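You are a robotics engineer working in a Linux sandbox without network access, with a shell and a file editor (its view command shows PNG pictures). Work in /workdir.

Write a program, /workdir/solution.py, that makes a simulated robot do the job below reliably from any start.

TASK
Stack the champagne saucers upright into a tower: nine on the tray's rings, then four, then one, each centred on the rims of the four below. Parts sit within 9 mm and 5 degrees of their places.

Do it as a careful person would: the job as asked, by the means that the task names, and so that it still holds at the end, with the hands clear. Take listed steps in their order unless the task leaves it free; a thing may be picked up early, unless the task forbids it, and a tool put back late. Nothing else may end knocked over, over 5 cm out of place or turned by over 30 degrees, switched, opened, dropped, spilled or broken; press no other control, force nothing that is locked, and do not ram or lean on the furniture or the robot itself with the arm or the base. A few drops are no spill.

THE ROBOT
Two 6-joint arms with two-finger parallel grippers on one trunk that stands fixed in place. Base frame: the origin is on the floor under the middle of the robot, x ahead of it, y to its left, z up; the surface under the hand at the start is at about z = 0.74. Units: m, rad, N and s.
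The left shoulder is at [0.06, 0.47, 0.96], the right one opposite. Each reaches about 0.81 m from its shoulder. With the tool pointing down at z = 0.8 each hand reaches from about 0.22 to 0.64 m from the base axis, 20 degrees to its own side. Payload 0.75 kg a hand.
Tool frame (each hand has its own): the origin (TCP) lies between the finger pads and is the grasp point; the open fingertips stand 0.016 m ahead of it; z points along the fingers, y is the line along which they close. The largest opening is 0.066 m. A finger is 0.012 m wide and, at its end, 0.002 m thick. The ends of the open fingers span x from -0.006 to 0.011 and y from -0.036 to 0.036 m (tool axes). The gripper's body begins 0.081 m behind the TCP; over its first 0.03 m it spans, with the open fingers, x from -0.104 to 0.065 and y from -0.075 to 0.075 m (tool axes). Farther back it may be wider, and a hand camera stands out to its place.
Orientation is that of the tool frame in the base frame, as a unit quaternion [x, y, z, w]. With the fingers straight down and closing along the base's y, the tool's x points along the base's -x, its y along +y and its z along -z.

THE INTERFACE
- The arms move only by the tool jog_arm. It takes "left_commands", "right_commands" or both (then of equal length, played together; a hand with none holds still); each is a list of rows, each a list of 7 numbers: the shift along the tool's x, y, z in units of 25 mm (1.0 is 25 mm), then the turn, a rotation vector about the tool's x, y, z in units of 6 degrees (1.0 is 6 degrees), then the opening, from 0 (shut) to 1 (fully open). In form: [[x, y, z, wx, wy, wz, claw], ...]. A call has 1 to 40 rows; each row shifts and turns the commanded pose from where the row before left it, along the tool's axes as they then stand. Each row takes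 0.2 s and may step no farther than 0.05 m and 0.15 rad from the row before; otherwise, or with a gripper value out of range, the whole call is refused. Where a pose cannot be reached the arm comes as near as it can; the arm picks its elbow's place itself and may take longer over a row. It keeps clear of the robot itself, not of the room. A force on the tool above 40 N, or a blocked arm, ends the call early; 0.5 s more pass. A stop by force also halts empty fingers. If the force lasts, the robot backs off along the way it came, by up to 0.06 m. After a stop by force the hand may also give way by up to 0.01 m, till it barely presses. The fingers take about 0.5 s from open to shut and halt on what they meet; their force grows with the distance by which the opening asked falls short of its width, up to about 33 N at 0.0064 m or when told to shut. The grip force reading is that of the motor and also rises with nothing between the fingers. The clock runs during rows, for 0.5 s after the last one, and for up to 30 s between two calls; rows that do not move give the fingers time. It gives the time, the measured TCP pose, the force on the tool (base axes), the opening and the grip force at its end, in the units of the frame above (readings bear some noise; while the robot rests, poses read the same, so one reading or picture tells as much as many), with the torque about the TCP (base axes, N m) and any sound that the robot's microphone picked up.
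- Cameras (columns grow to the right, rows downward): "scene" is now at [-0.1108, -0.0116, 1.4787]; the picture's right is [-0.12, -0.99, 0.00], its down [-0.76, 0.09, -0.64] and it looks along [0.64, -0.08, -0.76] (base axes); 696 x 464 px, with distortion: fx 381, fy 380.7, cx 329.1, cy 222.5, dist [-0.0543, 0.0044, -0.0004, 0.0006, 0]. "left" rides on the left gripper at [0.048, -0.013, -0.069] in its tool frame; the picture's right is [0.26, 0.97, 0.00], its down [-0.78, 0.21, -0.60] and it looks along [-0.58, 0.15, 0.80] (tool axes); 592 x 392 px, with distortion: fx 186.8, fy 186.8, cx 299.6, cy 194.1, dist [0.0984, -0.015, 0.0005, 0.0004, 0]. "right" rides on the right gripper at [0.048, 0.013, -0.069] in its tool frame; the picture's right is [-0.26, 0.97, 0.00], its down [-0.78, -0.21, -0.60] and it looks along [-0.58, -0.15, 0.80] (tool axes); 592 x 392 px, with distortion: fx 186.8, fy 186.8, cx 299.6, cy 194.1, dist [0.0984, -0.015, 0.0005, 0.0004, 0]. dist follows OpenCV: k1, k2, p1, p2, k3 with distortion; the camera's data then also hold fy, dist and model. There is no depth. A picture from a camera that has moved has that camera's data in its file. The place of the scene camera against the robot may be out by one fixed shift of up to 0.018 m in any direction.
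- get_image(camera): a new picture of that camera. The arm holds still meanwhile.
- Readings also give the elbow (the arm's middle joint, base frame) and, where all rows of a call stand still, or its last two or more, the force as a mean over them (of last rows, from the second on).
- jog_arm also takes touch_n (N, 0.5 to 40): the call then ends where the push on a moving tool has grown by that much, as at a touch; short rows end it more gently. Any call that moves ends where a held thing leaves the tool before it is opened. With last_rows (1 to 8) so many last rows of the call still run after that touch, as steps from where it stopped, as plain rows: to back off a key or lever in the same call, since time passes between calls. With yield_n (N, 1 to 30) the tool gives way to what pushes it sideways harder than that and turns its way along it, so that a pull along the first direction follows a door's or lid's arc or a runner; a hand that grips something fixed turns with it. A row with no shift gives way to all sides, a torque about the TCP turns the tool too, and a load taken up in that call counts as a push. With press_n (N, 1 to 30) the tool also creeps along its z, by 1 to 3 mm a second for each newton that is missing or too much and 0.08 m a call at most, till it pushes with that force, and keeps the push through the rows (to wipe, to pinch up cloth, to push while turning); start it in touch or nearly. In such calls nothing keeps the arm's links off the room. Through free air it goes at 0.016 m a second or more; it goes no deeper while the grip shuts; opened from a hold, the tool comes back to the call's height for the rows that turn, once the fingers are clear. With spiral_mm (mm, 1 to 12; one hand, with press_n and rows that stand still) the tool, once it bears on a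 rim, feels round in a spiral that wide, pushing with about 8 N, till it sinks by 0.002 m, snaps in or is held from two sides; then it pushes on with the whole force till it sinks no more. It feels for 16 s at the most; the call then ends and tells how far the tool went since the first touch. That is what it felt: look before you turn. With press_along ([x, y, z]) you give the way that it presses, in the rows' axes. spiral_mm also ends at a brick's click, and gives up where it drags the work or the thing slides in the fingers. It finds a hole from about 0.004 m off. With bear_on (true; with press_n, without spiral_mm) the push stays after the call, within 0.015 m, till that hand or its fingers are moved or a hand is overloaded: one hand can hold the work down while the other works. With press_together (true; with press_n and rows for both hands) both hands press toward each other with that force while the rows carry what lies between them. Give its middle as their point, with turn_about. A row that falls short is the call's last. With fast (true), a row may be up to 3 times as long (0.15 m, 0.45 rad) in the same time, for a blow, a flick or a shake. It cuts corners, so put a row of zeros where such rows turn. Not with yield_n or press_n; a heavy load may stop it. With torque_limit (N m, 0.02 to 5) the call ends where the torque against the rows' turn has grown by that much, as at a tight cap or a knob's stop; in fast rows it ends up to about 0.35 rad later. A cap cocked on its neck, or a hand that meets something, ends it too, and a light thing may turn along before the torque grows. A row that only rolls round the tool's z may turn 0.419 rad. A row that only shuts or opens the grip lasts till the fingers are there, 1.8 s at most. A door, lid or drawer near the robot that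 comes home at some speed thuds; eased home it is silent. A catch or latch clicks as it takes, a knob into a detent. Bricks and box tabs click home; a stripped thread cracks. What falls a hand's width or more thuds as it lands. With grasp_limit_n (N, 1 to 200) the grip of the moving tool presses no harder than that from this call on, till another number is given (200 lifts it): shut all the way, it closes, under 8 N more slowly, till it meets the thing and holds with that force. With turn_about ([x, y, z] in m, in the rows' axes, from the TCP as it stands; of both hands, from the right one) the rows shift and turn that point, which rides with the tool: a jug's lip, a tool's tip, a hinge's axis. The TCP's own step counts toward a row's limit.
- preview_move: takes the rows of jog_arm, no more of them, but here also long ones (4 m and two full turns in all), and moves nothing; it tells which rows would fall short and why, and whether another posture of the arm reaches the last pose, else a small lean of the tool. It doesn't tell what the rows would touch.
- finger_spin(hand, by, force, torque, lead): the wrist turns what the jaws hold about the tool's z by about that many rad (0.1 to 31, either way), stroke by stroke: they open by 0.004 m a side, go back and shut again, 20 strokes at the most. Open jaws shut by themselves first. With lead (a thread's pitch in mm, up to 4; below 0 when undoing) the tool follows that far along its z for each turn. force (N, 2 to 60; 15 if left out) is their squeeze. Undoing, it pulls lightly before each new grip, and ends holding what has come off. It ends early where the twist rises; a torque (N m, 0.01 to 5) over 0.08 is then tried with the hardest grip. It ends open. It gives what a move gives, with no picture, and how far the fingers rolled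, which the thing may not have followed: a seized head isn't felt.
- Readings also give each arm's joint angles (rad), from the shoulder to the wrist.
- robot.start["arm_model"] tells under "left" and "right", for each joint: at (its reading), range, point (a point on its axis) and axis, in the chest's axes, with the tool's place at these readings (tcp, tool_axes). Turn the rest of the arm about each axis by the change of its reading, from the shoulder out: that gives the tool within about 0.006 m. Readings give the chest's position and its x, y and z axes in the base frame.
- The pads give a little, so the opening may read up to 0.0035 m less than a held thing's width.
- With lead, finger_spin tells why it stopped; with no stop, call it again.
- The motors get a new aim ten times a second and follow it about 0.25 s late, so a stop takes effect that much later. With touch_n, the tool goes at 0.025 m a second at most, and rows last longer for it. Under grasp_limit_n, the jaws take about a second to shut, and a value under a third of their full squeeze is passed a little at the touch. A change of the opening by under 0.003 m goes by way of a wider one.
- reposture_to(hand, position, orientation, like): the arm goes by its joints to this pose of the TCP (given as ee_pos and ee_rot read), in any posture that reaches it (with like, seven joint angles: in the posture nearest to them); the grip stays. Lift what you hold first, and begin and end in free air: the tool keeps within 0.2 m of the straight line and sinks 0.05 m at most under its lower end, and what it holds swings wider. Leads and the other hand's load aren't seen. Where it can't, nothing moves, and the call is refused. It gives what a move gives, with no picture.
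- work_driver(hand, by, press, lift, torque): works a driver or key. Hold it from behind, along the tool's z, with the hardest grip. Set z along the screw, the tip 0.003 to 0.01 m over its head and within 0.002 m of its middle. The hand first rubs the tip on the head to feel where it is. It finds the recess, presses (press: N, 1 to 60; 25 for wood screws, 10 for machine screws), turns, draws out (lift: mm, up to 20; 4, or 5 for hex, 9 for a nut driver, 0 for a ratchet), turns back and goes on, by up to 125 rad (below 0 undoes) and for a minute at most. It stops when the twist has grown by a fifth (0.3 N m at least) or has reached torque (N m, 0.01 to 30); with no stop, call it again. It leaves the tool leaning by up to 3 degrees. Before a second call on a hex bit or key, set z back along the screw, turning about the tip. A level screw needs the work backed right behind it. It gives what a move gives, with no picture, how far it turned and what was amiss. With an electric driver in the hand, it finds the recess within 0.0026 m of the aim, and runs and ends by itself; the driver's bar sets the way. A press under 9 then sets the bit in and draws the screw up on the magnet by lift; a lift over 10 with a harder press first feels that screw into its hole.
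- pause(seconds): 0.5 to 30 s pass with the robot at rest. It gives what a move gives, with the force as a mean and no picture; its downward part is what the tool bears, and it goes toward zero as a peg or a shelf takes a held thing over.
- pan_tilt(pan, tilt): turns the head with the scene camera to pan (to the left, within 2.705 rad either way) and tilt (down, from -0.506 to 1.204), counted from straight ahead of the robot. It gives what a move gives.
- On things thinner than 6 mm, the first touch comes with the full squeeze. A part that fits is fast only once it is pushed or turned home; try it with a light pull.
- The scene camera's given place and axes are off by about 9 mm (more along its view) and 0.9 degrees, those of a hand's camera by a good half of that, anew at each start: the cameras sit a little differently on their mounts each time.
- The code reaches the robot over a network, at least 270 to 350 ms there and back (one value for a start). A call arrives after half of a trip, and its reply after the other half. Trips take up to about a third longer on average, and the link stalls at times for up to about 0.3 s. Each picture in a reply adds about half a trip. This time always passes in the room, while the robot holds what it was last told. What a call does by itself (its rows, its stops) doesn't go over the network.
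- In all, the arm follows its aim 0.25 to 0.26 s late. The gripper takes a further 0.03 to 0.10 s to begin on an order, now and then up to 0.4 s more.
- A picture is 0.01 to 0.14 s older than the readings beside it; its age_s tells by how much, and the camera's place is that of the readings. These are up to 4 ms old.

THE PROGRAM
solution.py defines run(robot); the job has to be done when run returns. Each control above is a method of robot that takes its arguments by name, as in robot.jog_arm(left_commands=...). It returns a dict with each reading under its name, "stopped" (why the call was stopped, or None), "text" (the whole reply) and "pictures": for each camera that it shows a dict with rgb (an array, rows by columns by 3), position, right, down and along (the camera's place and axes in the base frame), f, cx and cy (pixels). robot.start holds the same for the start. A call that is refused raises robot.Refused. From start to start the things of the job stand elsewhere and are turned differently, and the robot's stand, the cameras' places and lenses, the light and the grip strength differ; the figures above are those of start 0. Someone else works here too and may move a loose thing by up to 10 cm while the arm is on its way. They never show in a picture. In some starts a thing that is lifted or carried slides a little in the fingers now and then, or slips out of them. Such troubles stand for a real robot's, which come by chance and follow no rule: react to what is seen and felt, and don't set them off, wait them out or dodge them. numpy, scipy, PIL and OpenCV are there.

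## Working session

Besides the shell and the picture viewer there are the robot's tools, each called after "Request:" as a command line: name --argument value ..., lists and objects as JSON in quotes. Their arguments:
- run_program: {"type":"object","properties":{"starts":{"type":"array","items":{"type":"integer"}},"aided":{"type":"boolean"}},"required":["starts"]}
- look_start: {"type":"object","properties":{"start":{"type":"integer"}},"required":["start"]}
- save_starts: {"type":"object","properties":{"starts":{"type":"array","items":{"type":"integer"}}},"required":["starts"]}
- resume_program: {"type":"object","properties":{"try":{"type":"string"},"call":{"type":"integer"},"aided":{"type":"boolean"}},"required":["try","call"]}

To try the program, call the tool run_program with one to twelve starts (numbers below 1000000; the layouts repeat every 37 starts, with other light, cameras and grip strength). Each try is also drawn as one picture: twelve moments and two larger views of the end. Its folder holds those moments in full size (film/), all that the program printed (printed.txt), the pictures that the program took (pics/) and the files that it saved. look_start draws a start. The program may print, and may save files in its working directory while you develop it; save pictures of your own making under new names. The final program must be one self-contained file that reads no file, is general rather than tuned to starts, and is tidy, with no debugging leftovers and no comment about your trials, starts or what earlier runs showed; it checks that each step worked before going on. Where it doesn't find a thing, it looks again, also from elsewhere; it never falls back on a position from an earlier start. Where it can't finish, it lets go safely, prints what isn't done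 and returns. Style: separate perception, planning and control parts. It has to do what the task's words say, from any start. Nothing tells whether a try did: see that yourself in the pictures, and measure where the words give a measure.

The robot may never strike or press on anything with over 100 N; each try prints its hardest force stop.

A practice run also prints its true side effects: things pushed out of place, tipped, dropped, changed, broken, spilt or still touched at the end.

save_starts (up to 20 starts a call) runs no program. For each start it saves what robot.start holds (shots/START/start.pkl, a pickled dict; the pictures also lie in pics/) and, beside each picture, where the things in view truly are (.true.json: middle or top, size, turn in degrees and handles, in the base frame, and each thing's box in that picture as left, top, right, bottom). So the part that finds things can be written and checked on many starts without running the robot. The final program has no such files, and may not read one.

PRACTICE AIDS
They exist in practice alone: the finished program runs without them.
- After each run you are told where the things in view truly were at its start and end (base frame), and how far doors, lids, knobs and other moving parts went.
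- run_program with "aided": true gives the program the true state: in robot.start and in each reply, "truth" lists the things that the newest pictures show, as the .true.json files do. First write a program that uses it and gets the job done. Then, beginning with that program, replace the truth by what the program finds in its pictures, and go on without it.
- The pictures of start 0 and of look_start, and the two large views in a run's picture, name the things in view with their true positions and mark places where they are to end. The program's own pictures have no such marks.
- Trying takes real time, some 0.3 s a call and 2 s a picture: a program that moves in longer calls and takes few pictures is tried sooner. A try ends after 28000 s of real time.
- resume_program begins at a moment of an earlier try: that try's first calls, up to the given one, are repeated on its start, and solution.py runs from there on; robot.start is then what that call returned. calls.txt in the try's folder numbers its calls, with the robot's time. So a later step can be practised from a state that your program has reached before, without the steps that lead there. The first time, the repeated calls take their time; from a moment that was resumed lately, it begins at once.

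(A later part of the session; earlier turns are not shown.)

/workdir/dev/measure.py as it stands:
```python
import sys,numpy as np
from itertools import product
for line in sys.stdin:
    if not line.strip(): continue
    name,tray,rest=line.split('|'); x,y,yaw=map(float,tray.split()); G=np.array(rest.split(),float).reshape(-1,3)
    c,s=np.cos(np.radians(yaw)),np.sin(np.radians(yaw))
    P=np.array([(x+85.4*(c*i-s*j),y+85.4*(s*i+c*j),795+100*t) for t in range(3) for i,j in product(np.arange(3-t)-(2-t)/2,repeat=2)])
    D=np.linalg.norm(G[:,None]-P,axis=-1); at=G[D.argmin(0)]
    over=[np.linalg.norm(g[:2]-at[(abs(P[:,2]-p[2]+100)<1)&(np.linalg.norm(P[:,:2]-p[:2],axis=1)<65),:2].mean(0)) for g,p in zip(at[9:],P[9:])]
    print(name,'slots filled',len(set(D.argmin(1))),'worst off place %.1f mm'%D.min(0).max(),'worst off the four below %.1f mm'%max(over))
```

Request:
run_program --starts '[135,136,137,138,139,140,141,142,143,144,145,146]' --aided false

```text
start 135: the program ran to its end; ended at 757 s after 341 calls; force stops 0; side effects: none; picture: runs/021_start135/film.png
truly, at the start (base frame, m): tower tray middle [0.473, 0.004, 0.747], turned -90.0 degrees; champagne saucer middle [0.332, 0.219, 0.79], turned -90.0 degrees; champagne saucer middle [0.461, 0.213, 0.79], turned -89.0 degrees; champagne saucer middle [0.571, 0.227, 0.79], turned -2.0 degrees; champagne saucer middle [0.688, 0.152, 0.79], turned 106.0 degrees; champagne saucer middle [0.346, 0.353, 0.79], turned -108.0 degrees; champagne saucer middle [0.47, 0.338, 0.79], turned -109.0 degrees; champagne saucer middle [0.65, 0.343, 0.79], turned -41.0 degrees; champagne saucer middle [0.347, -0.216, 0.79], turned -87.0 degrees; champagne saucer middle [0.451, -0.213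, 0.79], turned -89.0 degrees; champagne saucer middle [0.561, -0.216, 0.79], turned -96.0 degrees; champagne saucer middle [0.692, -0.156, 0.79], turned -164.0 degrees; champagne saucer middle [0.331, -0.34, 0.79], turned -97.0 degrees; champagne saucer middle [0.48, -0.335, 0.79], turned -103.0 degrees; champagne saucer middle [0.664, -0.328, 0.79], turned 175.0 degrees
truly, at the end (base frame, m): tower tray middle [0.473, 0.004, 0.747], turned -90.0 degrees; champagne saucer middle [0.473, 0.093, 0.795], turned 178.0 degrees; champagne saucer middle [0.56, 0.091, 0.795], turned -119.0 degrees; champagne saucer middle [0.516, 0.047, 0.895], turned -31.0 degrees; champagne saucer middle [0.557, 0.006, 0.795], turned 96.0 degrees; champagne saucer middle [0.388, -0.081, 0.795], turned 99.0 degrees; champagne saucer middle [0.43, -0.039, 0.895], turned 177.0 degrees; champagne saucer middle [0.43, 0.047, 0.895], turned -64.0 degrees; champagne saucer middle [0.386, 0.004, 0.795], turned -37.0 degrees; champagne saucer middle [0.559, -0.083, 0.795], turned -59.0 degrees; champagne saucer middle [0.473, 0.005, 0.995], turned -46.0 degrees; champagne saucer middle [0.387, 0.089, 0.795], turned -150.0 degrees; champagne saucer middle [0.472, -0.083, 0.795], turned 21.0 degrees; champagne saucer middle [0.473, 0.003, 0.795], turned -45.0 degrees; champagne saucer middle [0.517, -0.039, 0.895], turned -165.0 degrees
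truly, parts that move: light switch rocker turns from -7 (shut) to 7 (open) degrees: 7 at the start, 7 to 7 on the way, 7 at the end
Looking again: the saucer is no longer where it was
The tower stands; the farthest saucer is seen 3 mm off its place.

start 136: the program ran to its end; ended at 676 s after 324 calls; force stops 0; side effects: none; picture: runs/021_start136/film.png
truly, at the start (base frame, m): tower tray middle [0.403, -0.092, 0.747], turned -88.0 degrees; champagne saucer middle [0.278, 0.127, 0.79], turned -87.0 degrees; champagne saucer middle [0.386, 0.128, 0.79], turned -75.0 degrees; champagne saucer middle [0.516, 0.14, 0.79], turned 176.0 degrees; champagne saucer middle [0.633, 0.11, 0.79], turned 87.0 degrees; champagne saucer middle [0.309, 0.249, 0.79], turned -165.0 degrees; champagne saucer middle [0.436, 0.244, 0.79], turned 180.0 degrees; champagne saucer middle [0.572, 0.261, 0.79], turned -47.0 degrees; champagne saucer middle [0.272, -0.319, 0.79], turned -82.0 degrees; champagne saucer middle [0.402, -0.309, 0.79], turned -94.0 degrees; champagne saucer middle [0.517, -0.32, 0.79], turned -92.0 degrees; champagne saucer middle [0.623, -0.309, 0.79], turned -90.0 degrees; champagne saucer middle [0.273, -0.446, 0.79], turned -94.0 degrees; champagne saucer middle [0.506, -0.427, 0.79], turned -82.0 degrees; champagne saucer middle [0.644, -0.42, 0.79], turned 134.0 degrees; light switch rocker middle [0.684, -0.4, 1.193], turned to 7.0 degrees (shut -7.0, open 7.0)
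truly, at the end (base frame, m): tower tray middle [0.403, -0.092, 0.747], turned -88.0 degrees; champagne saucer middle [0.402, -0.092, 0.995], turned -118.0 degrees; champagne saucer middle [0.316, -0.094, 0.795], turned -126.0 degrees; champagne saucer middle [0.356, -0.052, 0.895], turned 138.0 degrees; champagne saucer middle [0.402, -0.093, 0.795], turned 72.0 degrees; champagne saucer middle [0.312, -0.009, 0.795], turned 103.0 degrees; champagne saucer middle [0.397, -0.004, 0.795], turned 131.0 degrees; champagne saucer middle [0.444, -0.047, 0.895], turned -111.0 degrees; champagne saucer middle [0.405, -0.177, 0.795], turned -6.0 degrees; champagne saucer middle [0.319, -0.183, 0.795], turned -66.0 degrees; champagne saucer middle [0.447, -0.133, 0.895], turned -51.0 degrees; champagne saucer middle [0.492, -0.175, 0.795], turned -84.0 degrees; champagne saucer middle [0.488, -0.089, 0.795], turned 49.0 degrees; champagne saucer middle [0.361, -0.137, 0.895], turned -19.0 degrees; champagne saucer middle [0.485, -0.002, 0.795], turned 140.0 degrees; light switch rocker middle [0.684, -0.4, 1.193], turned to 7.0 degrees (shut -7.0, open 7.0)
truly, parts that move: light switch rocker turns from -7 (shut) to 7 (open) degrees: 7 at the start, 7 to 7 on the way, 7 at the end
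The tower stands; the farthest saucer is seen 2 mm off its place.

start 137: the program ran to its end; ended at 741 s after 336 calls; force stops 0; side effects: none; picture: runs/021_start137/film.png
truly, at the start (base frame, m): tower tray middle [0.415, -0.039, 0.747], turned -90.0 degrees; champagne saucer middle [0.273, 0.169, 0.79], turned -92.0 degrees; champagne saucer middle [0.401, 0.188, 0.79], turned -92.0 degrees; champagne saucer middle [0.518, 0.178, 0.79], turned -101.0 degrees; champagne saucer middle [0.659, 0.089, 0.79], turned -59.0 degrees; champagne saucer middle [0.295, 0.276, 0.79], turned -103.0 degrees; champagne saucer middle [0.452, 0.292, 0.79], turned -86.0 degrees; champagne saucer middle [0.575, 0.323, 0.79], turned -18.0 degrees; champagne saucer middle [0.274, -0.27, 0.79], turned -74.0 degrees; champagne saucer middle [0.436, -0.252, 0.79], turned -94.0 degrees; champagne saucer middle [0.592, -0.256, 0.79], turned -142.0 degrees; champagne saucer middle [0.636, -0.065, 0.79], turned 100.0 degrees; champagne saucer middle [0.334, -0.4, 0.79], turned -109.0 degrees; champagne saucer middle [0.5, -0.382, 0.79], turned 10.0 degrees; champagne saucer middle [0.61, -0.398, 0.79], turned 89.0 degrees; light switch rocker middle [0.684, -0.35, 1.193], turned to 7.0 degrees (shut -7.0, open 7.0)
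truly, at the end (base frame, m): tower tray middle [0.415, -0.039, 0.747], turned -90.0 degrees; champagne saucer middle [0.413, -0.038, 0.995], turned -135.0 degrees; champagne saucer middle [0.326, -0.039, 0.795], turned -151.0 degrees; champagne saucer middle [0.37, 0.003, 0.895], turned -133.0 degrees; champagne saucer middle [0.5, -0.036, 0.795], turned -67.0 degrees; champagne saucer middle [0.33, -0.126, 0.795], turned 107.0 degrees; champagne saucer middle [0.415, -0.04, 0.795], turned 173.0 degrees; champagne saucer middle [0.456, 0.004, 0.895], turned -61.0 degrees; champagne saucer middle [0.501, -0.124, 0.795], turned 15.0 degrees; champagne saucer middle [0.414, 0.046, 0.795], turned -37.0 degrees; champagne saucer middle [0.372, -0.082, 0.895], turned -110.0 degrees; champagne saucer middle [0.5, 0.047, 0.795], turned 105.0 degrees; champagne saucer middle [0.328, 0.048, 0.795], turned 47.0 degrees; champagne saucer middle [0.457, -0.082, 0.895], turned 74.0 degrees; champagne saucer middle [0.416, -0.125, 0.795], turned 100.0 degrees; light switch rocker middle [0.684, -0.35, 1.193], turned to 7.0 degrees (shut -7.0, open 7.0)
truly, parts that move: light switch rocker turns from -7 (shut) to 7 (open) degrees: 7 at the start, 7 to 7 on the way, 7 at the end
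The tower stands; the farthest saucer is seen 2 mm off its place.

start 138: the program ran to its end; ended at 725 s after 327 calls; force stops 0; side effects: none; picture: runs/021_start138/film.png
truly, at the start (base frame, m): tower tray middle [0.398, -0.093, 0.747], turned -94.0 degrees; champagne saucer middle [0.276, 0.125, 0.79], turned -97.0 degrees; champagne saucer middle [0.462, 0.129, 0.79], turned 170.0 degrees; champagne saucer middle [0.601, 0.136, 0.79], turned -113.0 degrees; champagne saucer middle [0.63, -0.123, 0.79], turned 43.0 degrees; champagne saucer middle [0.311, 0.237, 0.79], turned 86.0 degrees; champagne saucer middle [0.422, 0.264, 0.79], turned -87.0 degrees; champagne saucer middle [0.568, 0.259, 0.79], turned 72.0 degrees; champagne saucer middle [0.276, -0.318, 0.79], turned -73.0 degrees; champagne saucer middle [0.399, -0.315, 0.79], turned -87.0 degrees; champagne saucer middle [0.504, -0.324, 0.79], turned -98.0 degrees; champagne saucer middle [0.627, -0.337, 0.79], turned -88.0 degrees; champagne saucer middle [0.289, -0.438, 0.79], turned 81.0 degrees; champagne saucer middle [0.497, -0.465, 0.79], turned -94.0 degrees; champagne saucer middle [0.631, -0.463, 0.79], turned -171.0 degrees; light switch rocker middle [0.684, -0.4, 1.193], turned to 7.0 degrees (shut -7.0, open 7.0)
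truly, at the end (base frame, m): tower tray middle [0.398, -0.093, 0.747], turned -94.0 degrees; champagne saucer middle [0.436, -0.139, 0.895], turned -150.0 degrees; champagne saucer middle [0.398, -0.093, 0.795], turned 117.0 degrees; champagne saucer middle [0.357, -0.048, 0.895], turned -143.0 degrees; champagne saucer middle [0.316, -0.001, 0.795], turned 47.0 degrees; champagne saucer middle [0.404, -0.007, 0.795], turned -11.0 degrees; champagne saucer middle [0.312, -0.087, 0.795], turned -151.0 degrees; champagne saucer middle [0.489, -0.011, 0.795], turned 43.0 degrees; champagne saucer middle [0.398, -0.093, 0.995], turned 33.0 degrees; champagne saucer middle [0.486, -0.098, 0.795], turned -39.0 degrees; champagne saucer middle [0.35, -0.133, 0.895], turned -40.0 degrees; champagne saucer middle [0.477, -0.186, 0.795], turned -129.0 degrees; champagne saucer middle [0.391, -0.18, 0.795], turned -167.0 degrees; champagne saucer middle [0.442, -0.053, 0.895], turned -21.0 degrees; champagne saucer middle [0.304, -0.174, 0.795], turned 156.0 degrees; light switch rocker middle [0.684, -0.4, 1.193], turned to 7.0 degrees (shut -7.0, open 7.0)
truly, parts that move: light switch rocker turns from -7 (shut) to 7 (open) degrees: 7 at the start, 7 to 7 on the way, 7 at the end
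The tower stands; the farthest saucer is seen 3 mm off its place.

start 139: the program ran to its end; ended at 726 s after 336 calls; force stops 0; side effects: none; picture: runs/021_start139/film.png
truly, at the start (base frame, m): tower tray middle [0.382, -0.073, 0.747], turned -179.0 degrees; champagne saucer middle [0.258, 0.133, 0.79], turned -90.0 degrees; champagne saucer middle [0.397, 0.13, 0.79], turned -90.0 degrees; champagne saucer middle [0.499, 0.139, 0.79], turned -93.0 degrees; champagne saucer middle [0.597, 0.204, 0.79], turned -90.0 degrees; champagne saucer middle [0.352, 0.25, 0.79], turned -66.0 degrees; champagne saucer middle [0.616, 0.067, 0.79], turned -95.0 degrees; champagne saucer middle [0.494, 0.242, 0.79], turned 85.0 degrees; champagne saucer middle [0.264, -0.306, 0.79], turned -94.0 degrees; champagne saucer middle [0.391, -0.28, 0.79], turned -90.0 degrees; champagne saucer middle [0.579, -0.292, 0.79], turned -109.0 degrees; champagne saucer middle [0.608, -0.154, 0.79], turned -3.0 degrees; champagne saucer middle [0.311, -0.433, 0.79], turned -169.0 degrees; champagne saucer middle [0.442, -0.411, 0.79], turned -121.0 degrees; champagne saucer middle [0.556, -0.406, 0.79], turned 89.0 degrees
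truly, at the end (base frame, m): tower tray middle [0.382, -0.073, 0.747], turned -179.0 degrees; champagne saucer middle [0.383, -0.072, 0.995], turned -152.0 degrees; champagne saucer middle [0.294, 0.012, 0.795], turned -112.0 degrees; champagne saucer middle [0.296, -0.074, 0.795], turned -154.0 degrees; champagne saucer middle [0.383, -0.073, 0.795], turned -96.0 degrees; champagne saucer middle [0.426, -0.03, 0.895], turned -124.0 degrees; champagne saucer middle [0.299, -0.162, 0.795], turned -124.0 degrees; champagne saucer middle [0.339, -0.03, 0.895], turned 52.0 degrees; champagne saucer middle [0.468, -0.073, 0.795], turned 16.0 degrees; champagne saucer middle [0.383, 0.014, 0.795], turned 17.0 degrees; champagne saucer middle [0.339, -0.116, 0.895], turned -73.0 degrees; champagne saucer middle [0.469, -0.16, 0.795], turned -12.0 degrees; champagne saucer middle [0.468, 0.014, 0.795], turned -18.0 degrees; champagne saucer middle [0.427, -0.117, 0.895], turned -38.0 degrees; champagne saucer middle [0.383, -0.16, 0.795], turned 107.0 degrees
truly, parts that move: light switch rocker turns from -7 (shut) to 7 (open) degrees: 7 at the start, 7 to 7 on the way, 7 at the end
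Looking again: the saucer is no longer where it was
The tower stands; the farthest saucer is seen 2 mm off its place.

start 140: the program ran to its end; ended at 735 s after 340 calls; force stops 0; side effects: none; picture: runs/021_start140/film.png
truly, at the start (base frame, m): tower tray middle [0.443, 0.004, 0.747], turned -88.0 degrees; champagne saucer middle [0.329, 0.234, 0.79], turned -97.0 degrees; champagne saucer middle [0.449, 0.219, 0.79], turned -83.0 degrees; champagne saucer middle [0.568, 0.219, 0.79], turned -98.0 degrees; champagne saucer middle [0.672, 0.185, 0.79], turned -91.0 degrees; champagne saucer middle [0.359, 0.338, 0.79], turned -93.0 degrees; champagne saucer middle [0.502, 0.338, 0.79], turned -63.0 degrees; champagne saucer middle [0.638, 0.35, 0.79], turned 164.0 degrees; champagne saucer middle [0.336, -0.215, 0.79], turned -96.0 degrees; champagne saucer middle [0.466, -0.212, 0.79], turned -97.0 degrees; champagne saucer middle [0.57, -0.245, 0.79], turned -85.0 degrees; champagne saucer middle [0.694, 0.05, 0.79], turned -134.0 degrees; champagne saucer middle [0.38, -0.337, 0.79], turned -99.0 degrees; champagne saucer middle [0.549, -0.366, 0.79], turned 148.0 degrees; champagne saucer middle [0.685, -0.268, 0.79], turned 113.0 degrees; light switch rocker middle [0.734, -0.3, 1.193], turned to 7.0 degrees (shut -7.0, open 7.0)
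truly, at the end (base frame, m): tower tray middle [0.443, 0.004, 0.747], turned -88.0 degrees; champagne saucer middle [0.526, 0.092, 0.795], turned 176.0 degrees; champagne saucer middle [0.528, 0.007, 0.795], turned -137.0 degrees; champagne saucer middle [0.485, 0.048, 0.895], turned -122.0 degrees; champagne saucer middle [0.441, 0.005, 0.795], turned -101.0 degrees; champagne saucer middle [0.357, -0.085, 0.795], turned 132.0 degrees; champagne saucer middle [0.439, 0.092, 0.795], turned -115.0 degrees; champagne saucer middle [0.442, 0.004, 0.995], turned 114.0 degrees; champagne saucer middle [0.355, 0.001, 0.795], turned -8.0 degrees; champagne saucer middle [0.397, 0.045, 0.895], turned -39.0 degrees; champagne saucer middle [0.401, -0.04, 0.895], turned -47.0 degrees; champagne saucer middle [0.443, -0.082, 0.795], turned -108.0 degrees; champagne saucer middle [0.352, 0.089, 0.795], turned 1.0 degrees; champagne saucer middle [0.486, -0.039, 0.895], turned -154.0 degrees; champagne saucer middle [0.531, -0.081, 0.795], turned -168.0 degrees
truly, parts that move: light switch rocker turns from -7 (shut) to 7 (open) degrees: 7 at the start, 7 to 7 on the way, 7 at the end
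Looking again: the saucer is no longer where it was
The tower stands; the farthest saucer is seen 2 mm off its place.

start 141: the program ran to its end; ended at 733 s after 347 calls; force stops 0; side effects: none; picture: runs/021_start141/film.png
truly, at the start (base frame, m): tower tray middle [0.42, -0.09, 0.747], turned -90.0 degrees; champagne saucer middle [0.293, 0.161, 0.79], turned 171.0 degrees; champagne saucer middle [0.455, 0.129, 0.79], turned -84.0 degrees; champagne saucer middle [0.63, -0.1, 0.79], turned 172.0 degrees; champagne saucer middle [0.612, 0.158, 0.79], turned 7.0 degrees; champagne saucer middle [0.277, 0.27, 0.79], turned -83.0 degrees; champagne saucer middle [0.451, 0.255, 0.79], turned -160.0 degrees; champagne saucer middle [0.603, 0.271, 0.79], turned 13.0 degrees; champagne saucer middle [0.278, -0.307, 0.79], turned -103.0 degrees; champagne saucer middle [0.389, -0.304, 0.79], turned -93.0 degrees; champagne saucer middle [0.49, -0.32, 0.79], turned -86.0 degrees; champagne saucer middle [0.659, -0.24, 0.79], turned -107.0 degrees; champagne saucer middle [0.27, -0.424, 0.79], turned -75.0 degrees; champagne saucer middle [0.472, -0.429, 0.79], turned -85.0 degrees; champagne saucer middle [0.617, -0.429, 0.79], turned -15.0 degrees
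truly, at the end (base frame, m): tower tray middle [0.42, -0.09, 0.747], turned -90.0 degrees; champagne saucer middle [0.42, -0.091, 0.995], turned 129.0 degrees; champagne saucer middle [0.506, -0.003, 0.795], turned -112.0 degrees; champagne saucer middle [0.505, -0.176, 0.795], turned 138.0 degrees; champagne saucer middle [0.378, -0.047, 0.895], turned -16.0 degrees; champagne saucer middle [0.333, -0.09, 0.795], turned 127.0 degrees; champagne saucer middle [0.418, -0.004, 0.795], turned 135.0 degrees; champagne saucer middle [0.332, -0.003, 0.795], turned -29.0 degrees; champagne saucer middle [0.333, -0.176, 0.795], turned -54.0 degrees; champagne saucer middle [0.419, -0.176, 0.795], turned -54.0 degrees; champagne saucer middle [0.375, -0.134, 0.895], turned -30.0 degrees; champagne saucer middle [0.419, -0.09, 0.795], turned -118.0 degrees; champagne saucer middle [0.506, -0.089, 0.795], turned 73.0 degrees; champagne saucer middle [0.461, -0.046, 0.895], turned 39.0 degrees; champagne saucer middle [0.462, -0.133, 0.895], turned 4.0 degrees
truly, parts that move: light switch rocker turns from -7 (shut) to 7 (open) degrees: 7 at the start, 7 to 7 on the way, 7 at the end
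Looking again: the saucer is no longer where it was
The tower stands; the farthest saucer is seen 2 mm off its place.

start 142: the program ran to its end; ended at 738 s after 337 calls; force stops 0; side effects: none; picture: runs/021_start142/film.png
truly, at the start (base frame, m): tower tray middle [0.466, -0.055, 0.747], turned -90.0 degrees; champagne saucer middle [0.339, 0.187, 0.79], turned -106.0 degrees; champagne saucer middle [0.457, 0.189, 0.79], turned -83.0 degrees; champagne saucer middle [0.575, 0.211, 0.79], turned -81.0 degrees; champagne saucer middle [0.678, 0.078, 0.79], turned 174.0 degrees; champagne saucer middle [0.332, 0.313, 0.79], turned -97.0 degrees; champagne saucer middle [0.464, 0.311, 0.79], turned 173.0 degrees; champagne saucer middle [0.651, 0.327, 0.79], turned -4.0 degrees; champagne saucer middle [0.348, -0.263, 0.79], turned -89.0 degrees; champagne saucer middle [0.51, -0.271, 0.79], turned -69.0 degrees; champagne saucer middle [0.68, -0.07, 0.79], turned -97.0 degrees; champagne saucer middle [0.685, -0.204, 0.79], turned -140.0 degrees; champagne saucer middle [0.335, -0.377, 0.79], turned -176.0 degrees; champagne saucer middle [0.569, -0.4, 0.79], turned 177.0 degrees; champagne saucer middle [0.681, -0.364, 0.79], turned -79.0 degrees
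truly, at the end (base frame, m): tower tray middle [0.466, -0.055, 0.747], turned -90.0 degrees; champagne saucer middle [0.463, 0.034, 0.795], turned -147.0 degrees; champagne saucer middle [0.465, -0.052, 0.795], turned -141.0 degrees; champagne saucer middle [0.51, -0.009, 0.895], turned -132.0 degrees; champagne saucer middle [0.379, -0.141, 0.795], turned -171.0 degrees; champagne saucer middle [0.381, -0.054, 0.795], turned 128.0 degrees; champagne saucer middle [0.379, 0.031, 0.795], turned 108.0 degrees; champagne saucer middle [0.422, -0.011, 0.895], turned -23.0 degrees; champagne saucer middle [0.509, -0.097, 0.895], turned 38.0 degrees; champagne saucer middle [0.423, -0.1, 0.895], turned -17.0 degrees; champagne saucer middle [0.549, 0.03, 0.795], turned -116.0 degrees; champagne saucer middle [0.553, -0.054, 0.795], turned -132.0 degrees; champagne saucer middle [0.551, -0.141, 0.795], turned -44.0 degrees; champagne saucer middle [0.467, -0.054, 0.995], turned -127.0 degrees; champagne saucer middle [0.466, -0.141, 0.795], turned -111.0 degrees
truly, parts that move: light switch rocker turns from -7 (shut) to 7 (open) degrees: 7 at the start, 7 to 7 on the way, 7 at the end
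The tower stands; the farthest saucer is seen 3 mm off its place.

start 143: the program ran to its end; ended at 742 s after 327 calls; force stops 0; side effects: none; picture: runs/021_start143/film.png
truly, at the start (base frame, m): tower tray middle [0.391, -0.037, 0.747], turned -86.0 degrees; champagne saucer middle [0.299, 0.195, 0.79], turned -85.0 degrees; champagne saucer middle [0.434, 0.186, 0.79], turned -70.0 degrees; champagne saucer middle [0.556, 0.246, 0.79], turned 87.0 degrees; champagne saucer middle [0.651, 0.229, 0.79], turned -90.0 degrees; champagne saucer middle [0.309, 0.308, 0.79], turned 167.0 degrees; champagne saucer middle [0.428, 0.301, 0.79], turned 3.0 degrees; champagne saucer middle [0.626, 0.059, 0.79], turned -157.0 degrees; champagne saucer middle [0.278, -0.266, 0.79], turned -88.0 degrees; champagne saucer middle [0.391, -0.258, 0.79], turned -75.0 degrees; champagne saucer middle [0.523, -0.262, 0.79], turned -89.0 degrees; champagne saucer middle [0.639, -0.244, 0.79], turned 42.0 degrees; champagne saucer middle [0.296, -0.39, 0.79], turned 54.0 degrees; champagne saucer middle [0.415, -0.367, 0.79], turned 90.0 degrees; champagne saucer middle [0.526, -0.371, 0.79], turned 178.0 degrees; light switch rocker middle [0.684, -0.35, 1.193], turned to 7.0 degrees (shut -7.0, open 7.0)
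truly, at the end (base frame, m): tower tray middle [0.391, -0.037, 0.747], turned -86.0 degrees; champagne saucer middle [0.389, -0.037, 0.795], turned 156.0 degrees; champagne saucer middle [0.431, 0.008, 0.895], turned -114.0 degrees; champagne saucer middle [0.344, 0.004, 0.895], turned 29.0 degrees; champagne saucer middle [0.309, -0.127, 0.795], turned -133.0 degrees; champagne saucer middle [0.305, -0.041, 0.795], turned 34.0 degrees; champagne saucer middle [0.472, 0.056, 0.795], turned -109.0 degrees; champagne saucer middle [0.395, -0.123, 0.795], turned -168.0 degrees; champagne saucer middle [0.384, 0.048, 0.795], turned 27.0 degrees; champagne saucer middle [0.483, -0.117, 0.795], turned -40.0 degrees; champagne saucer middle [0.436, -0.077, 0.895], turned -50.0 degrees; champagne saucer middle [0.39, -0.036, 0.995], turned 57.0 degrees; champagne saucer middle [0.476, -0.031, 0.795], turned 176.0 degrees; champagne saucer middle [0.297, 0.042, 0.795], turned -130.0 degrees; champagne saucer middle [0.35, -0.082, 0.895], turned -118.0 degrees; light switch rocker middle [0.684, -0.35, 1.193], turned to 7.0 degrees (shut -7.0, open 7.0)
truly, parts that move: light switch rocker turns from -7 (shut) to 7 (open) degrees: 7 at the start, 7 to 7 on the way, 7 at the end
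The tower stands; the farthest saucer is seen 2 mm off its place.

start 144: the program ran to its end; ended at 768 s after 336 calls; force stops 0; side effects: none; picture: runs/021_start144/film.png
truly, at the start (base frame, m): tower tray middle [0.323, -0.143, 0.747], turned -179.0 degrees; champagne saucer middle [0.238, 0.075, 0.79], turned -92.0 degrees; champagne saucer middle [0.348, 0.089, 0.79], turned -77.0 degrees; champagne saucer middle [0.473, 0.079, 0.79], turned 102.0 degrees; champagne saucer middle [0.598, -0.109, 0.79], turned 20.0 degrees; champagne saucer middle [0.237, 0.181, 0.79], turned -170.0 degrees; champagne saucer middle [0.376, 0.209, 0.79], turned -79.0 degrees; champagne saucer middle [0.507, 0.209, 0.79], turned -139.0 degrees; champagne saucer middle [0.245, -0.353, 0.79], turned -93.0 degrees; champagne saucer middle [0.348, -0.361, 0.79], turned -90.0 degrees; champagne saucer middle [0.472, -0.361, 0.79], turned 180.0 degrees; champagne saucer middle [0.587, -0.366, 0.79], turned -92.0 degrees; champagne saucer middle [0.23, -0.477, 0.79], turned -114.0 degrees; champagne saucer middle [0.361, -0.47, 0.79], turned -8.0 degrees; champagne saucer middle [0.521, -0.479, 0.79], turned 155.0 degrees; light switch rocker middle [0.634, -0.45, 1.193], turned to 7.0 degrees (shut -7.0, open 7.0)
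truly, at the end (base frame, m): tower tray middle [0.323, -0.143, 0.747], turned -179.0 degrees; champagne saucer middle [0.408, -0.14, 0.795], turned 162.0 degrees; champagne saucer middle [0.281, -0.19, 0.895], turned -91.0 degrees; champagne saucer middle [0.277, -0.098, 0.895], turned 77.0 degrees; champagne saucer middle [0.24, -0.234, 0.795], turned 147.0 degrees; champagne saucer middle [0.322, -0.143, 0.795], turned 61.0 degrees; champagne saucer middle [0.407, -0.055, 0.795], turned -133.0 degrees; champagne saucer middle [0.321, -0.055, 0.795], turned 171.0 degrees; champagne saucer middle [0.233, -0.057, 0.795], turned -24.0 degrees; champagne saucer middle [0.324, -0.145, 0.995], turned 68.0 degrees; champagne saucer middle [0.364, -0.1, 0.895], turned -114.0 degrees; champagne saucer middle [0.413, -0.228, 0.795], turned 117.0 degrees; champagne saucer middle [0.236, -0.146, 0.795], turned -16.0 degrees; champagne saucer middle [0.368, -0.184, 0.895], turned 149.0 degrees; champagne saucer middle [0.324, -0.23, 0.795], turned 175.0 degrees; light switch rocker middle [0.634, -0.45, 1.193], turned to 7.0 degrees (shut -7.0, open 7.0)
truly, parts that move: light switch rocker turns from -7 (shut) to 7 (open) degrees: 7 at the start, 7 to 7 on the way, 7 at the end
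The tower stands; the farthest saucer is seen 4 mm off its place.

start 145: the program ran to its end; ended at 723 s after 336 calls; force stops 0; side effects: none; picture: runs/021_start145/film.png
truly, at the start (base frame, m): tower tray middle [0.468, -0.124, 0.747], turned -91.0 degrees; champagne saucer middle [0.325, 0.094, 0.79], turned -75.0 degrees; champagne saucer middle [0.444, 0.085, 0.79], turned -85.0 degrees; champagne saucer middle [0.611, 0.094, 0.79], turned -71.0 degrees; champagne saucer middle [0.678, -0.093, 0.79], turned 3.0 degrees; champagne saucer middle [0.353, 0.216, 0.79], turned -54.0 degrees; champagne saucer middle [0.475, 0.209, 0.79], turned -77.0 degrees; champagne saucer middle [0.608, 0.211, 0.79], turned 89.0 degrees; champagne saucer middle [0.362, -0.349, 0.79], turned -98.0 degrees; champagne saucer middle [0.51, -0.351, 0.79], turned 9.0 degrees; champagne saucer middle [0.681, -0.202, 0.79], turned 168.0 degrees; champagne saucer middle [0.641, -0.353, 0.79], turned -10.0 degrees; champagne saucer middle [0.312, -0.5, 0.79], turned -178.0 degrees; champagne saucer middle [0.506, -0.473, 0.79], turned -2.0 degrees; champagne saucer middle [0.643, -0.474, 0.79], turned -39.0 degrees; light switch rocker middle [0.734, -0.45, 1.193], turned to 7.0 degrees (shut -7.0, open 7.0)
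truly, at the end (base frame, m): tower tray middle [0.468, -0.124, 0.747], turned -91.0 degrees; champagne saucer middle [0.468, -0.126, 0.995], turned -102.0 degrees; champagne saucer middle [0.467, -0.21, 0.795], turned -154.0 degrees; champagne saucer middle [0.425, -0.081, 0.895], turned -104.0 degrees; champagne saucer middle [0.382, -0.212, 0.795], turned 165.0 degrees; champagne saucer middle [0.385, -0.037, 0.795], turned -168.0 degrees; champagne saucer middle [0.382, -0.123, 0.795], turned -164.0 degrees; champagne saucer middle [0.469, -0.038, 0.795], turned 67.0 degrees; champagne saucer middle [0.554, -0.125, 0.795], turned -4.0 degrees; champagne saucer middle [0.512, -0.082, 0.895], turned 53.0 degrees; champagne saucer middle [0.554, -0.04, 0.795], turned 172.0 degrees; champagne saucer middle [0.51, -0.168, 0.895], turned 1.0 degrees; champagne saucer middle [0.552, -0.211, 0.795], turned -40.0 degrees; champagne saucer middle [0.466, -0.125, 0.795], turned 63.0 degrees; champagne saucer middle [0.424, -0.167, 0.895], turned -27.0 degrees
truly, parts that move: light switch rocker turns from -7 (shut) to 7 (open) degrees: 7 at the start, 7 to 7 on the way, 7 at the end
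Looking again: the saucer is no longer where it was
The tower stands; the farthest saucer is seen 3 mm off its place.

start 146: the program ran to its end; ended at 726 s after 330 calls; force stops 0; side effects: none; picture: runs/021_start146/film.png
truly, at the start (base frame, m): tower tray middle [0.406, -0.049, 0.747], turned -93.0 degrees; champagne saucer middle [0.27, 0.2, 0.79], turned -80.0 degrees; champagne saucer middle [0.4, 0.164, 0.79], turned -86.0 degrees; champagne saucer middle [0.508, 0.192, 0.79], turned -99.0 degrees; champagne saucer middle [0.629, 0.162, 0.79], turned 10.0 degrees; champagne saucer middle [0.312, 0.316, 0.79], turned -65.0 degrees; champagne saucer middle [0.489, 0.307, 0.79], turned -85.0 degrees; champagne saucer middle [0.61, 0.334, 0.791], turned -174.0 degrees; champagne saucer middle [0.316, -0.265, 0.79], turned -88.0 degrees; champagne saucer middle [0.615, -0.282, 0.79], turned 82.0 degrees; champagne saucer middle [0.508, -0.277, 0.79], turned -91.0 degrees; champagne saucer middle [0.624, -0.017, 0.79], turned -171.0 degrees; champagne saucer middle [0.312, -0.375, 0.79], turned -90.0 degrees; champagne saucer middle [0.43, -0.396, 0.79], turned -143.0 degrees; champagne saucer middle [0.572, -0.403, 0.79], turned -166.0 degrees; light switch rocker middle [0.684, -0.35, 1.193], turned to 7.0 degrees (shut -7.0, open 7.0)
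truly, at the end (base frame, m): tower tray middle [0.406, -0.049, 0.747], turned -93.0 degrees; champagne saucer middle [0.32, -0.041, 0.795], turned 161.0 degrees; champagne saucer middle [0.453, -0.007, 0.895], turned -122.0 degrees; champagne saucer middle [0.365, -0.002, 0.895], turned -144.0 degrees; champagne saucer middle [0.492, -0.053, 0.795], turned -14.0 degrees; champagne saucer middle [0.405, -0.049, 0.795], turned 152.0 degrees; champagne saucer middle [0.314, -0.128, 0.795], turned -166.0 degrees; champagne saucer middle [0.359, -0.089, 0.895], turned 155.0 degrees; champagne saucer middle [0.325, 0.042, 0.795], turned 45.0 degrees; champagne saucer middle [0.41, 0.038, 0.795], turned 110.0 degrees; champagne saucer middle [0.446, -0.094, 0.895], turned -46.0 degrees; champagne saucer middle [0.495, 0.032, 0.795], turned 169.0 degrees; champagne saucer middle [0.488, -0.14, 0.795], turned 35.0 degrees; champagne saucer middle [0.402, -0.136, 0.795], turned -31.0 degrees; champagne saucer middle [0.407, -0.049, 0.995], turned -118.0 degrees; light switch rocker middle [0.684, -0.35, 1.193], turned to 7.0 degrees (shut -7.0, open 7.0)
truly, parts that move: light switch rocker turns from -7 (shut) to 7 (open) degrees: 7 at the start, 7 to 7 on the way, 7 at the end
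The tower stands; the farthest saucer is seen 2 mm off its place.
```

```bash
cd /workdir && python dev/measure.py <<'E'
135|473 4 -90|473 93 795 560 91 795 516 47 895 557 6 795 388 -81 795 430 -39 895 430 47 895 386 4 795 559 -83 795 473 5 995 387 89 795 472 -83 795 473 3 795 517 -39 895
136|403 -92 -88|402 -92 995 316 -94 795 356 -52 895 402 -93 795 312 -9 795 397 -4 795 444 -47 895 405 -177 795 319 -183 795 447 -133 895 492 -175 795 488 -89 795 361 -137 895 485 -2 795
137|415 -39 -90|413 -38 995 326 -39 795 370 3 895 500 -36 795 330 -126 795 415 -40 795 456 4 895 501 -124 795 414 46 795 372 -82 895 500 47 795 328 48 795 457 -82 895 416 -125 795
138|398 -93 -94|436 -139 895 398 -93 795 357 -48 895 316 -1 795 404 -7 795 312 -87 795 489 -11 795 398 -93 995 486 -98 795 350 -133 895 477 -186 795 391 -180 795 442 -53 895 304 -174 795
139|382 -73 -179|383 -72 995 294 12 795 296 -74 795 383 -73 795 426 -30 895 299 -162 795 339 -30 895 468 -73 795 383 14 795 339 -116 895 469 -160 795 468 14 795 427 -117 895 383 -160 795
140|443 4 -88|526 92 795 528 7 795 485 48 895 441 5 795 357 -85 795 439 92 795 442 4 995 355 1 795 397 45 895 401 -40 895 443 -82 795 352 89 795 486 -39 895 531 -81 795
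141|420 -90 -90|420 -91 995 506 -3 795 505 -176 795 378 -47 895 333 -90 795 418 -4 795 332 -3 795 333 -176 795 419 -176 795 375 -134 895 419 -90 795 506 -89 795 461 -46 895 462 -133 895
142|466 -55 -90|463 34 795 465 -52 795 510 -9 895 379 -141 795 381 -54 795 379 31 795 422 -11 895 509 -97 895 423 -100 895 549 30 795 553 -54 795 551 -141 795 467 -54 995 466 -141 795
143|391 -37 -86|389 -37 795 431 8 895 344 4 895 309 -127 795 305 -41 795 472 56 795 395 -123 795 384 48 795 483 -117 795 436 -77 895 390 -36 995 476 -31 795 297 42 795 350 -82 895
144|323 -143 -179|408 -140 795 281 -190 895 277 -98 895 240 -234 795 322 -143 795 407 -55 795 321 -55 795 233 -57 795 324 -145 995 364 -100 895 413 -228 795 236 -146 795 368 -184 895 324 -230 795
145|468 -124 -91|468 -126 995 467 -210 795 425 -81 895 382 -212 795 385 -37 795 382 -123 795 469 -38 795 554 -125 795 512 -82 895 554 -40 795 510 -168 895 552 -211 795 466 -125 795 424 -167 895
146|406 -49 -93|320 -41 795 453 -7 895 365 -2 895 492 -53 795 405 -49 795 314 -128 795 359 -89 895 325 42 795 410 38 795 446 -94 895 495 32 795 488 -140 795 402 -136 795 407 -49 995
E
md5sum solution.py; grep -l "no longer where" runs/0{19,20,21}_start*/printed.txt | wc -l; grep -l "slid" runs/0{19,20,21}_start*/printed.txt
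```

```text
135 slots filled 14 worst off place 3.6 mm worst off the four below 1.8 mm
136 slots filled 14 worst off place 4.0 mm worst off the four below 2.1 mm
137 slots filled 14 worst off place 3.6 mm worst off the four below 1.5 mm
138 slots filled 14 worst off place 3.4 mm worst off the four below 2.4 mm
139 slots filled 14 worst off place 3.1 mm worst off the four below 1.8 mm
140 slots filled 14 worst off place 3.8 mm worst off the four below 2.0 mm
141 slots filled 14 worst off place 3.1 mm worst off the four below 2.5 mm
142 slots filled 14 worst off place 4.7 mm worst off the four below 3.0 mm
143 slots filled 14 worst off place 3.0 mm worst off the four below 1.2 mm
144 slots filled 14 worst off place 4.2 mm worst off the four below 2.5 mm
145 slots filled 14 worst off place 4.2 mm worst off the four below 1.5 mm
146 slots filled 14 worst off place 3.6 mm worst off the four below 2.7 mm
489ebbda80b54549c840a0e3ac3daac6  solution.py
9
runs/020_start126/printed.txt
```

View /workdir/runs/021_start144/film.png

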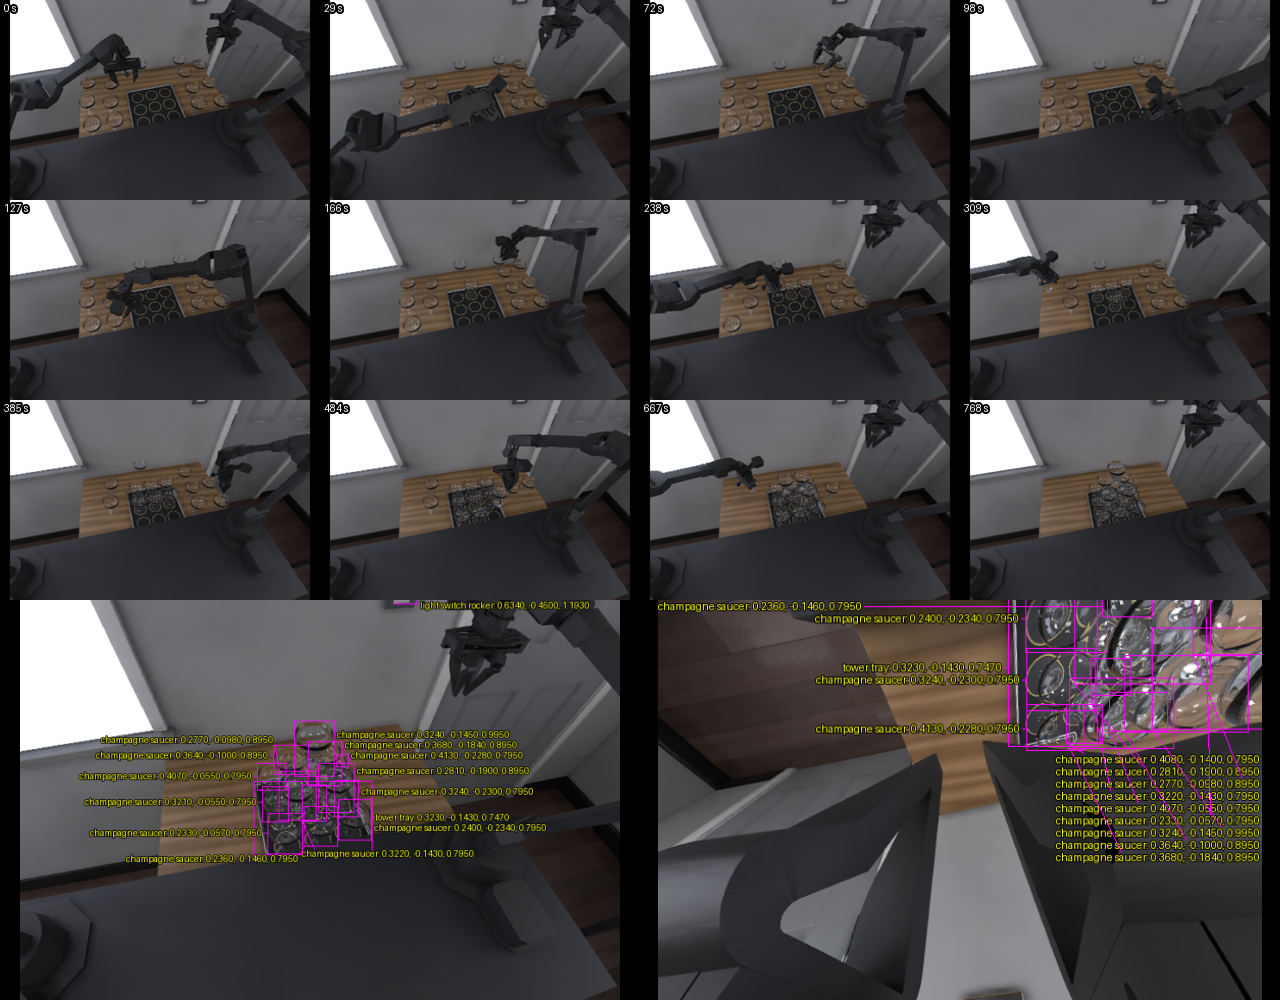

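Request:
run_program --starts '[147]' --aided false

```text
start 147: the program ran to its end; ended at 780 s after 349 calls; force stops 0; side effects: none; picture: runs/022_start147/film.png
truly, at the start (base frame, m): tower tray middle [0.446, -0.031, 0.747], turned -87.0 degrees; champagne saucer middle [0.33, 0.188, 0.79], turned -96.0 degrees; champagne saucer middle [0.442, 0.188, 0.79], turned -94.0 degrees; champagne saucer middle [0.563, 0.183, 0.79], turned -97.0 degrees; champagne saucer middle [0.676, 0.155, 0.79], turned -74.0 degrees; champagne saucer middle [0.353, 0.304, 0.79], turned 18.0 degrees; champagne saucer middle [0.533, 0.307, 0.79], turned -92.0 degrees; champagne saucer middle [0.661, 0.299, 0.79], turned 88.0 degrees; champagne saucer middle [0.423, -0.254, 0.79], turned -66.0 degrees; champagne saucer middle [0.687, -0.157, 0.79], turned 162.0 degrees; champagne saucer middle [0.538, -0.255, 0.79], turned -92.0 degrees; champagne saucer middle [0.663, -0.008, 0.79], turned 13.0 degrees; champagne saucer middle [0.335, -0.373, 0.79], turned -101.0 degrees; champagne saucer middle [0.46, -0.389, 0.79], turned -90.0 degrees; champagne saucer middle [0.618, -0.378, 0.79], turned 125.0 degrees
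truly, at the end (base frame, m): tower tray middle [0.446, -0.031, 0.747], turned -87.0 degrees; champagne saucer middle [0.363, -0.123, 0.795], turned -177.0 degrees; champagne saucer middle [0.36, -0.034, 0.795], turned -146.0 degrees; champagne saucer middle [0.406, -0.074, 0.895], turned -149.0 degrees; champagne saucer middle [0.531, -0.024, 0.795], turned -92.0 degrees; champagne saucer middle [0.446, -0.031, 0.795], turned -106.0 degrees; champagne saucer middle [0.4, 0.012, 0.895], turned -150.0 degrees; champagne saucer middle [0.484, 0.014, 0.895], turned 67.0 degrees; champagne saucer middle [0.449, -0.119, 0.795], turned -29.0 degrees; champagne saucer middle [0.44, 0.055, 0.795], turned 169.0 degrees; champagne saucer middle [0.491, -0.073, 0.895], turned -54.0 degrees; champagne saucer middle [0.527, 0.058, 0.795], turned 20.0 degrees; champagne saucer middle [0.536, -0.113, 0.795], turned 18.0 degrees; champagne saucer middle [0.356, 0.051, 0.795], turned -8.0 degrees; champagne saucer middle [0.445, -0.031, 0.995], turned 175.0 degrees
truly, parts that move: light switch rocker turns from -7 (shut) to 7 (open) degrees: 7 at the start, 7 to 7 on the way, 7 at the end
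Looking again: the saucer is no longer where it was
The tower stands; the farthest saucer is seen 4 mm off its place.
```

```bash
cd /workdir && python dev/measure.py <<'E'
147|446 -31 -87|363 -123 795 360 -34 795 406 -74 895 531 -24 795 446 -31 795 400 12 895 484 14 895 449 -119 795 440 55 795 491 -73 895 527 58 795 536 -113 795 356 51 795 445 -31 995
E
md5sum solution.py; tail -16 solution.py; grep -n "^import\|^from" solution.py
```

```text
147 slots filled 14 worst off place 3.1 mm worst off the four below 3.1 mm
489ebbda80b54549c840a0e3ac3daac6  solution.py
            print("The tower stands; the farthest saucer is seen %.0f mm off its place."
                  % (1000 * max(map(self.world.offset, SLOTS))))


def run(robot):
    try:
        job = Job(robot)
    except (Surprise, robot.Refused) as trouble:
        print("Nothing is done: the arms could not be brought to their parking places:", trouble)
        return
    try:
        job.build()
        job.report()
    except (GiveUp, robot.Refused) as trouble:
        print(f"Not done: {trouble}. Slots (tier, row, column) that are still empty:", job.world.open_slots())
    job.withdraw()
2:from dataclasses import dataclass, field
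3:from itertools import product, takewhile
5:import cv2
6:import numpy as np
7:from scipy.ndimage import gaussian_filter1d, map_coordinates
8:from scipy.optimize import linear_sum_assignment
9:from scipy.spatial.transform import Rotation
```

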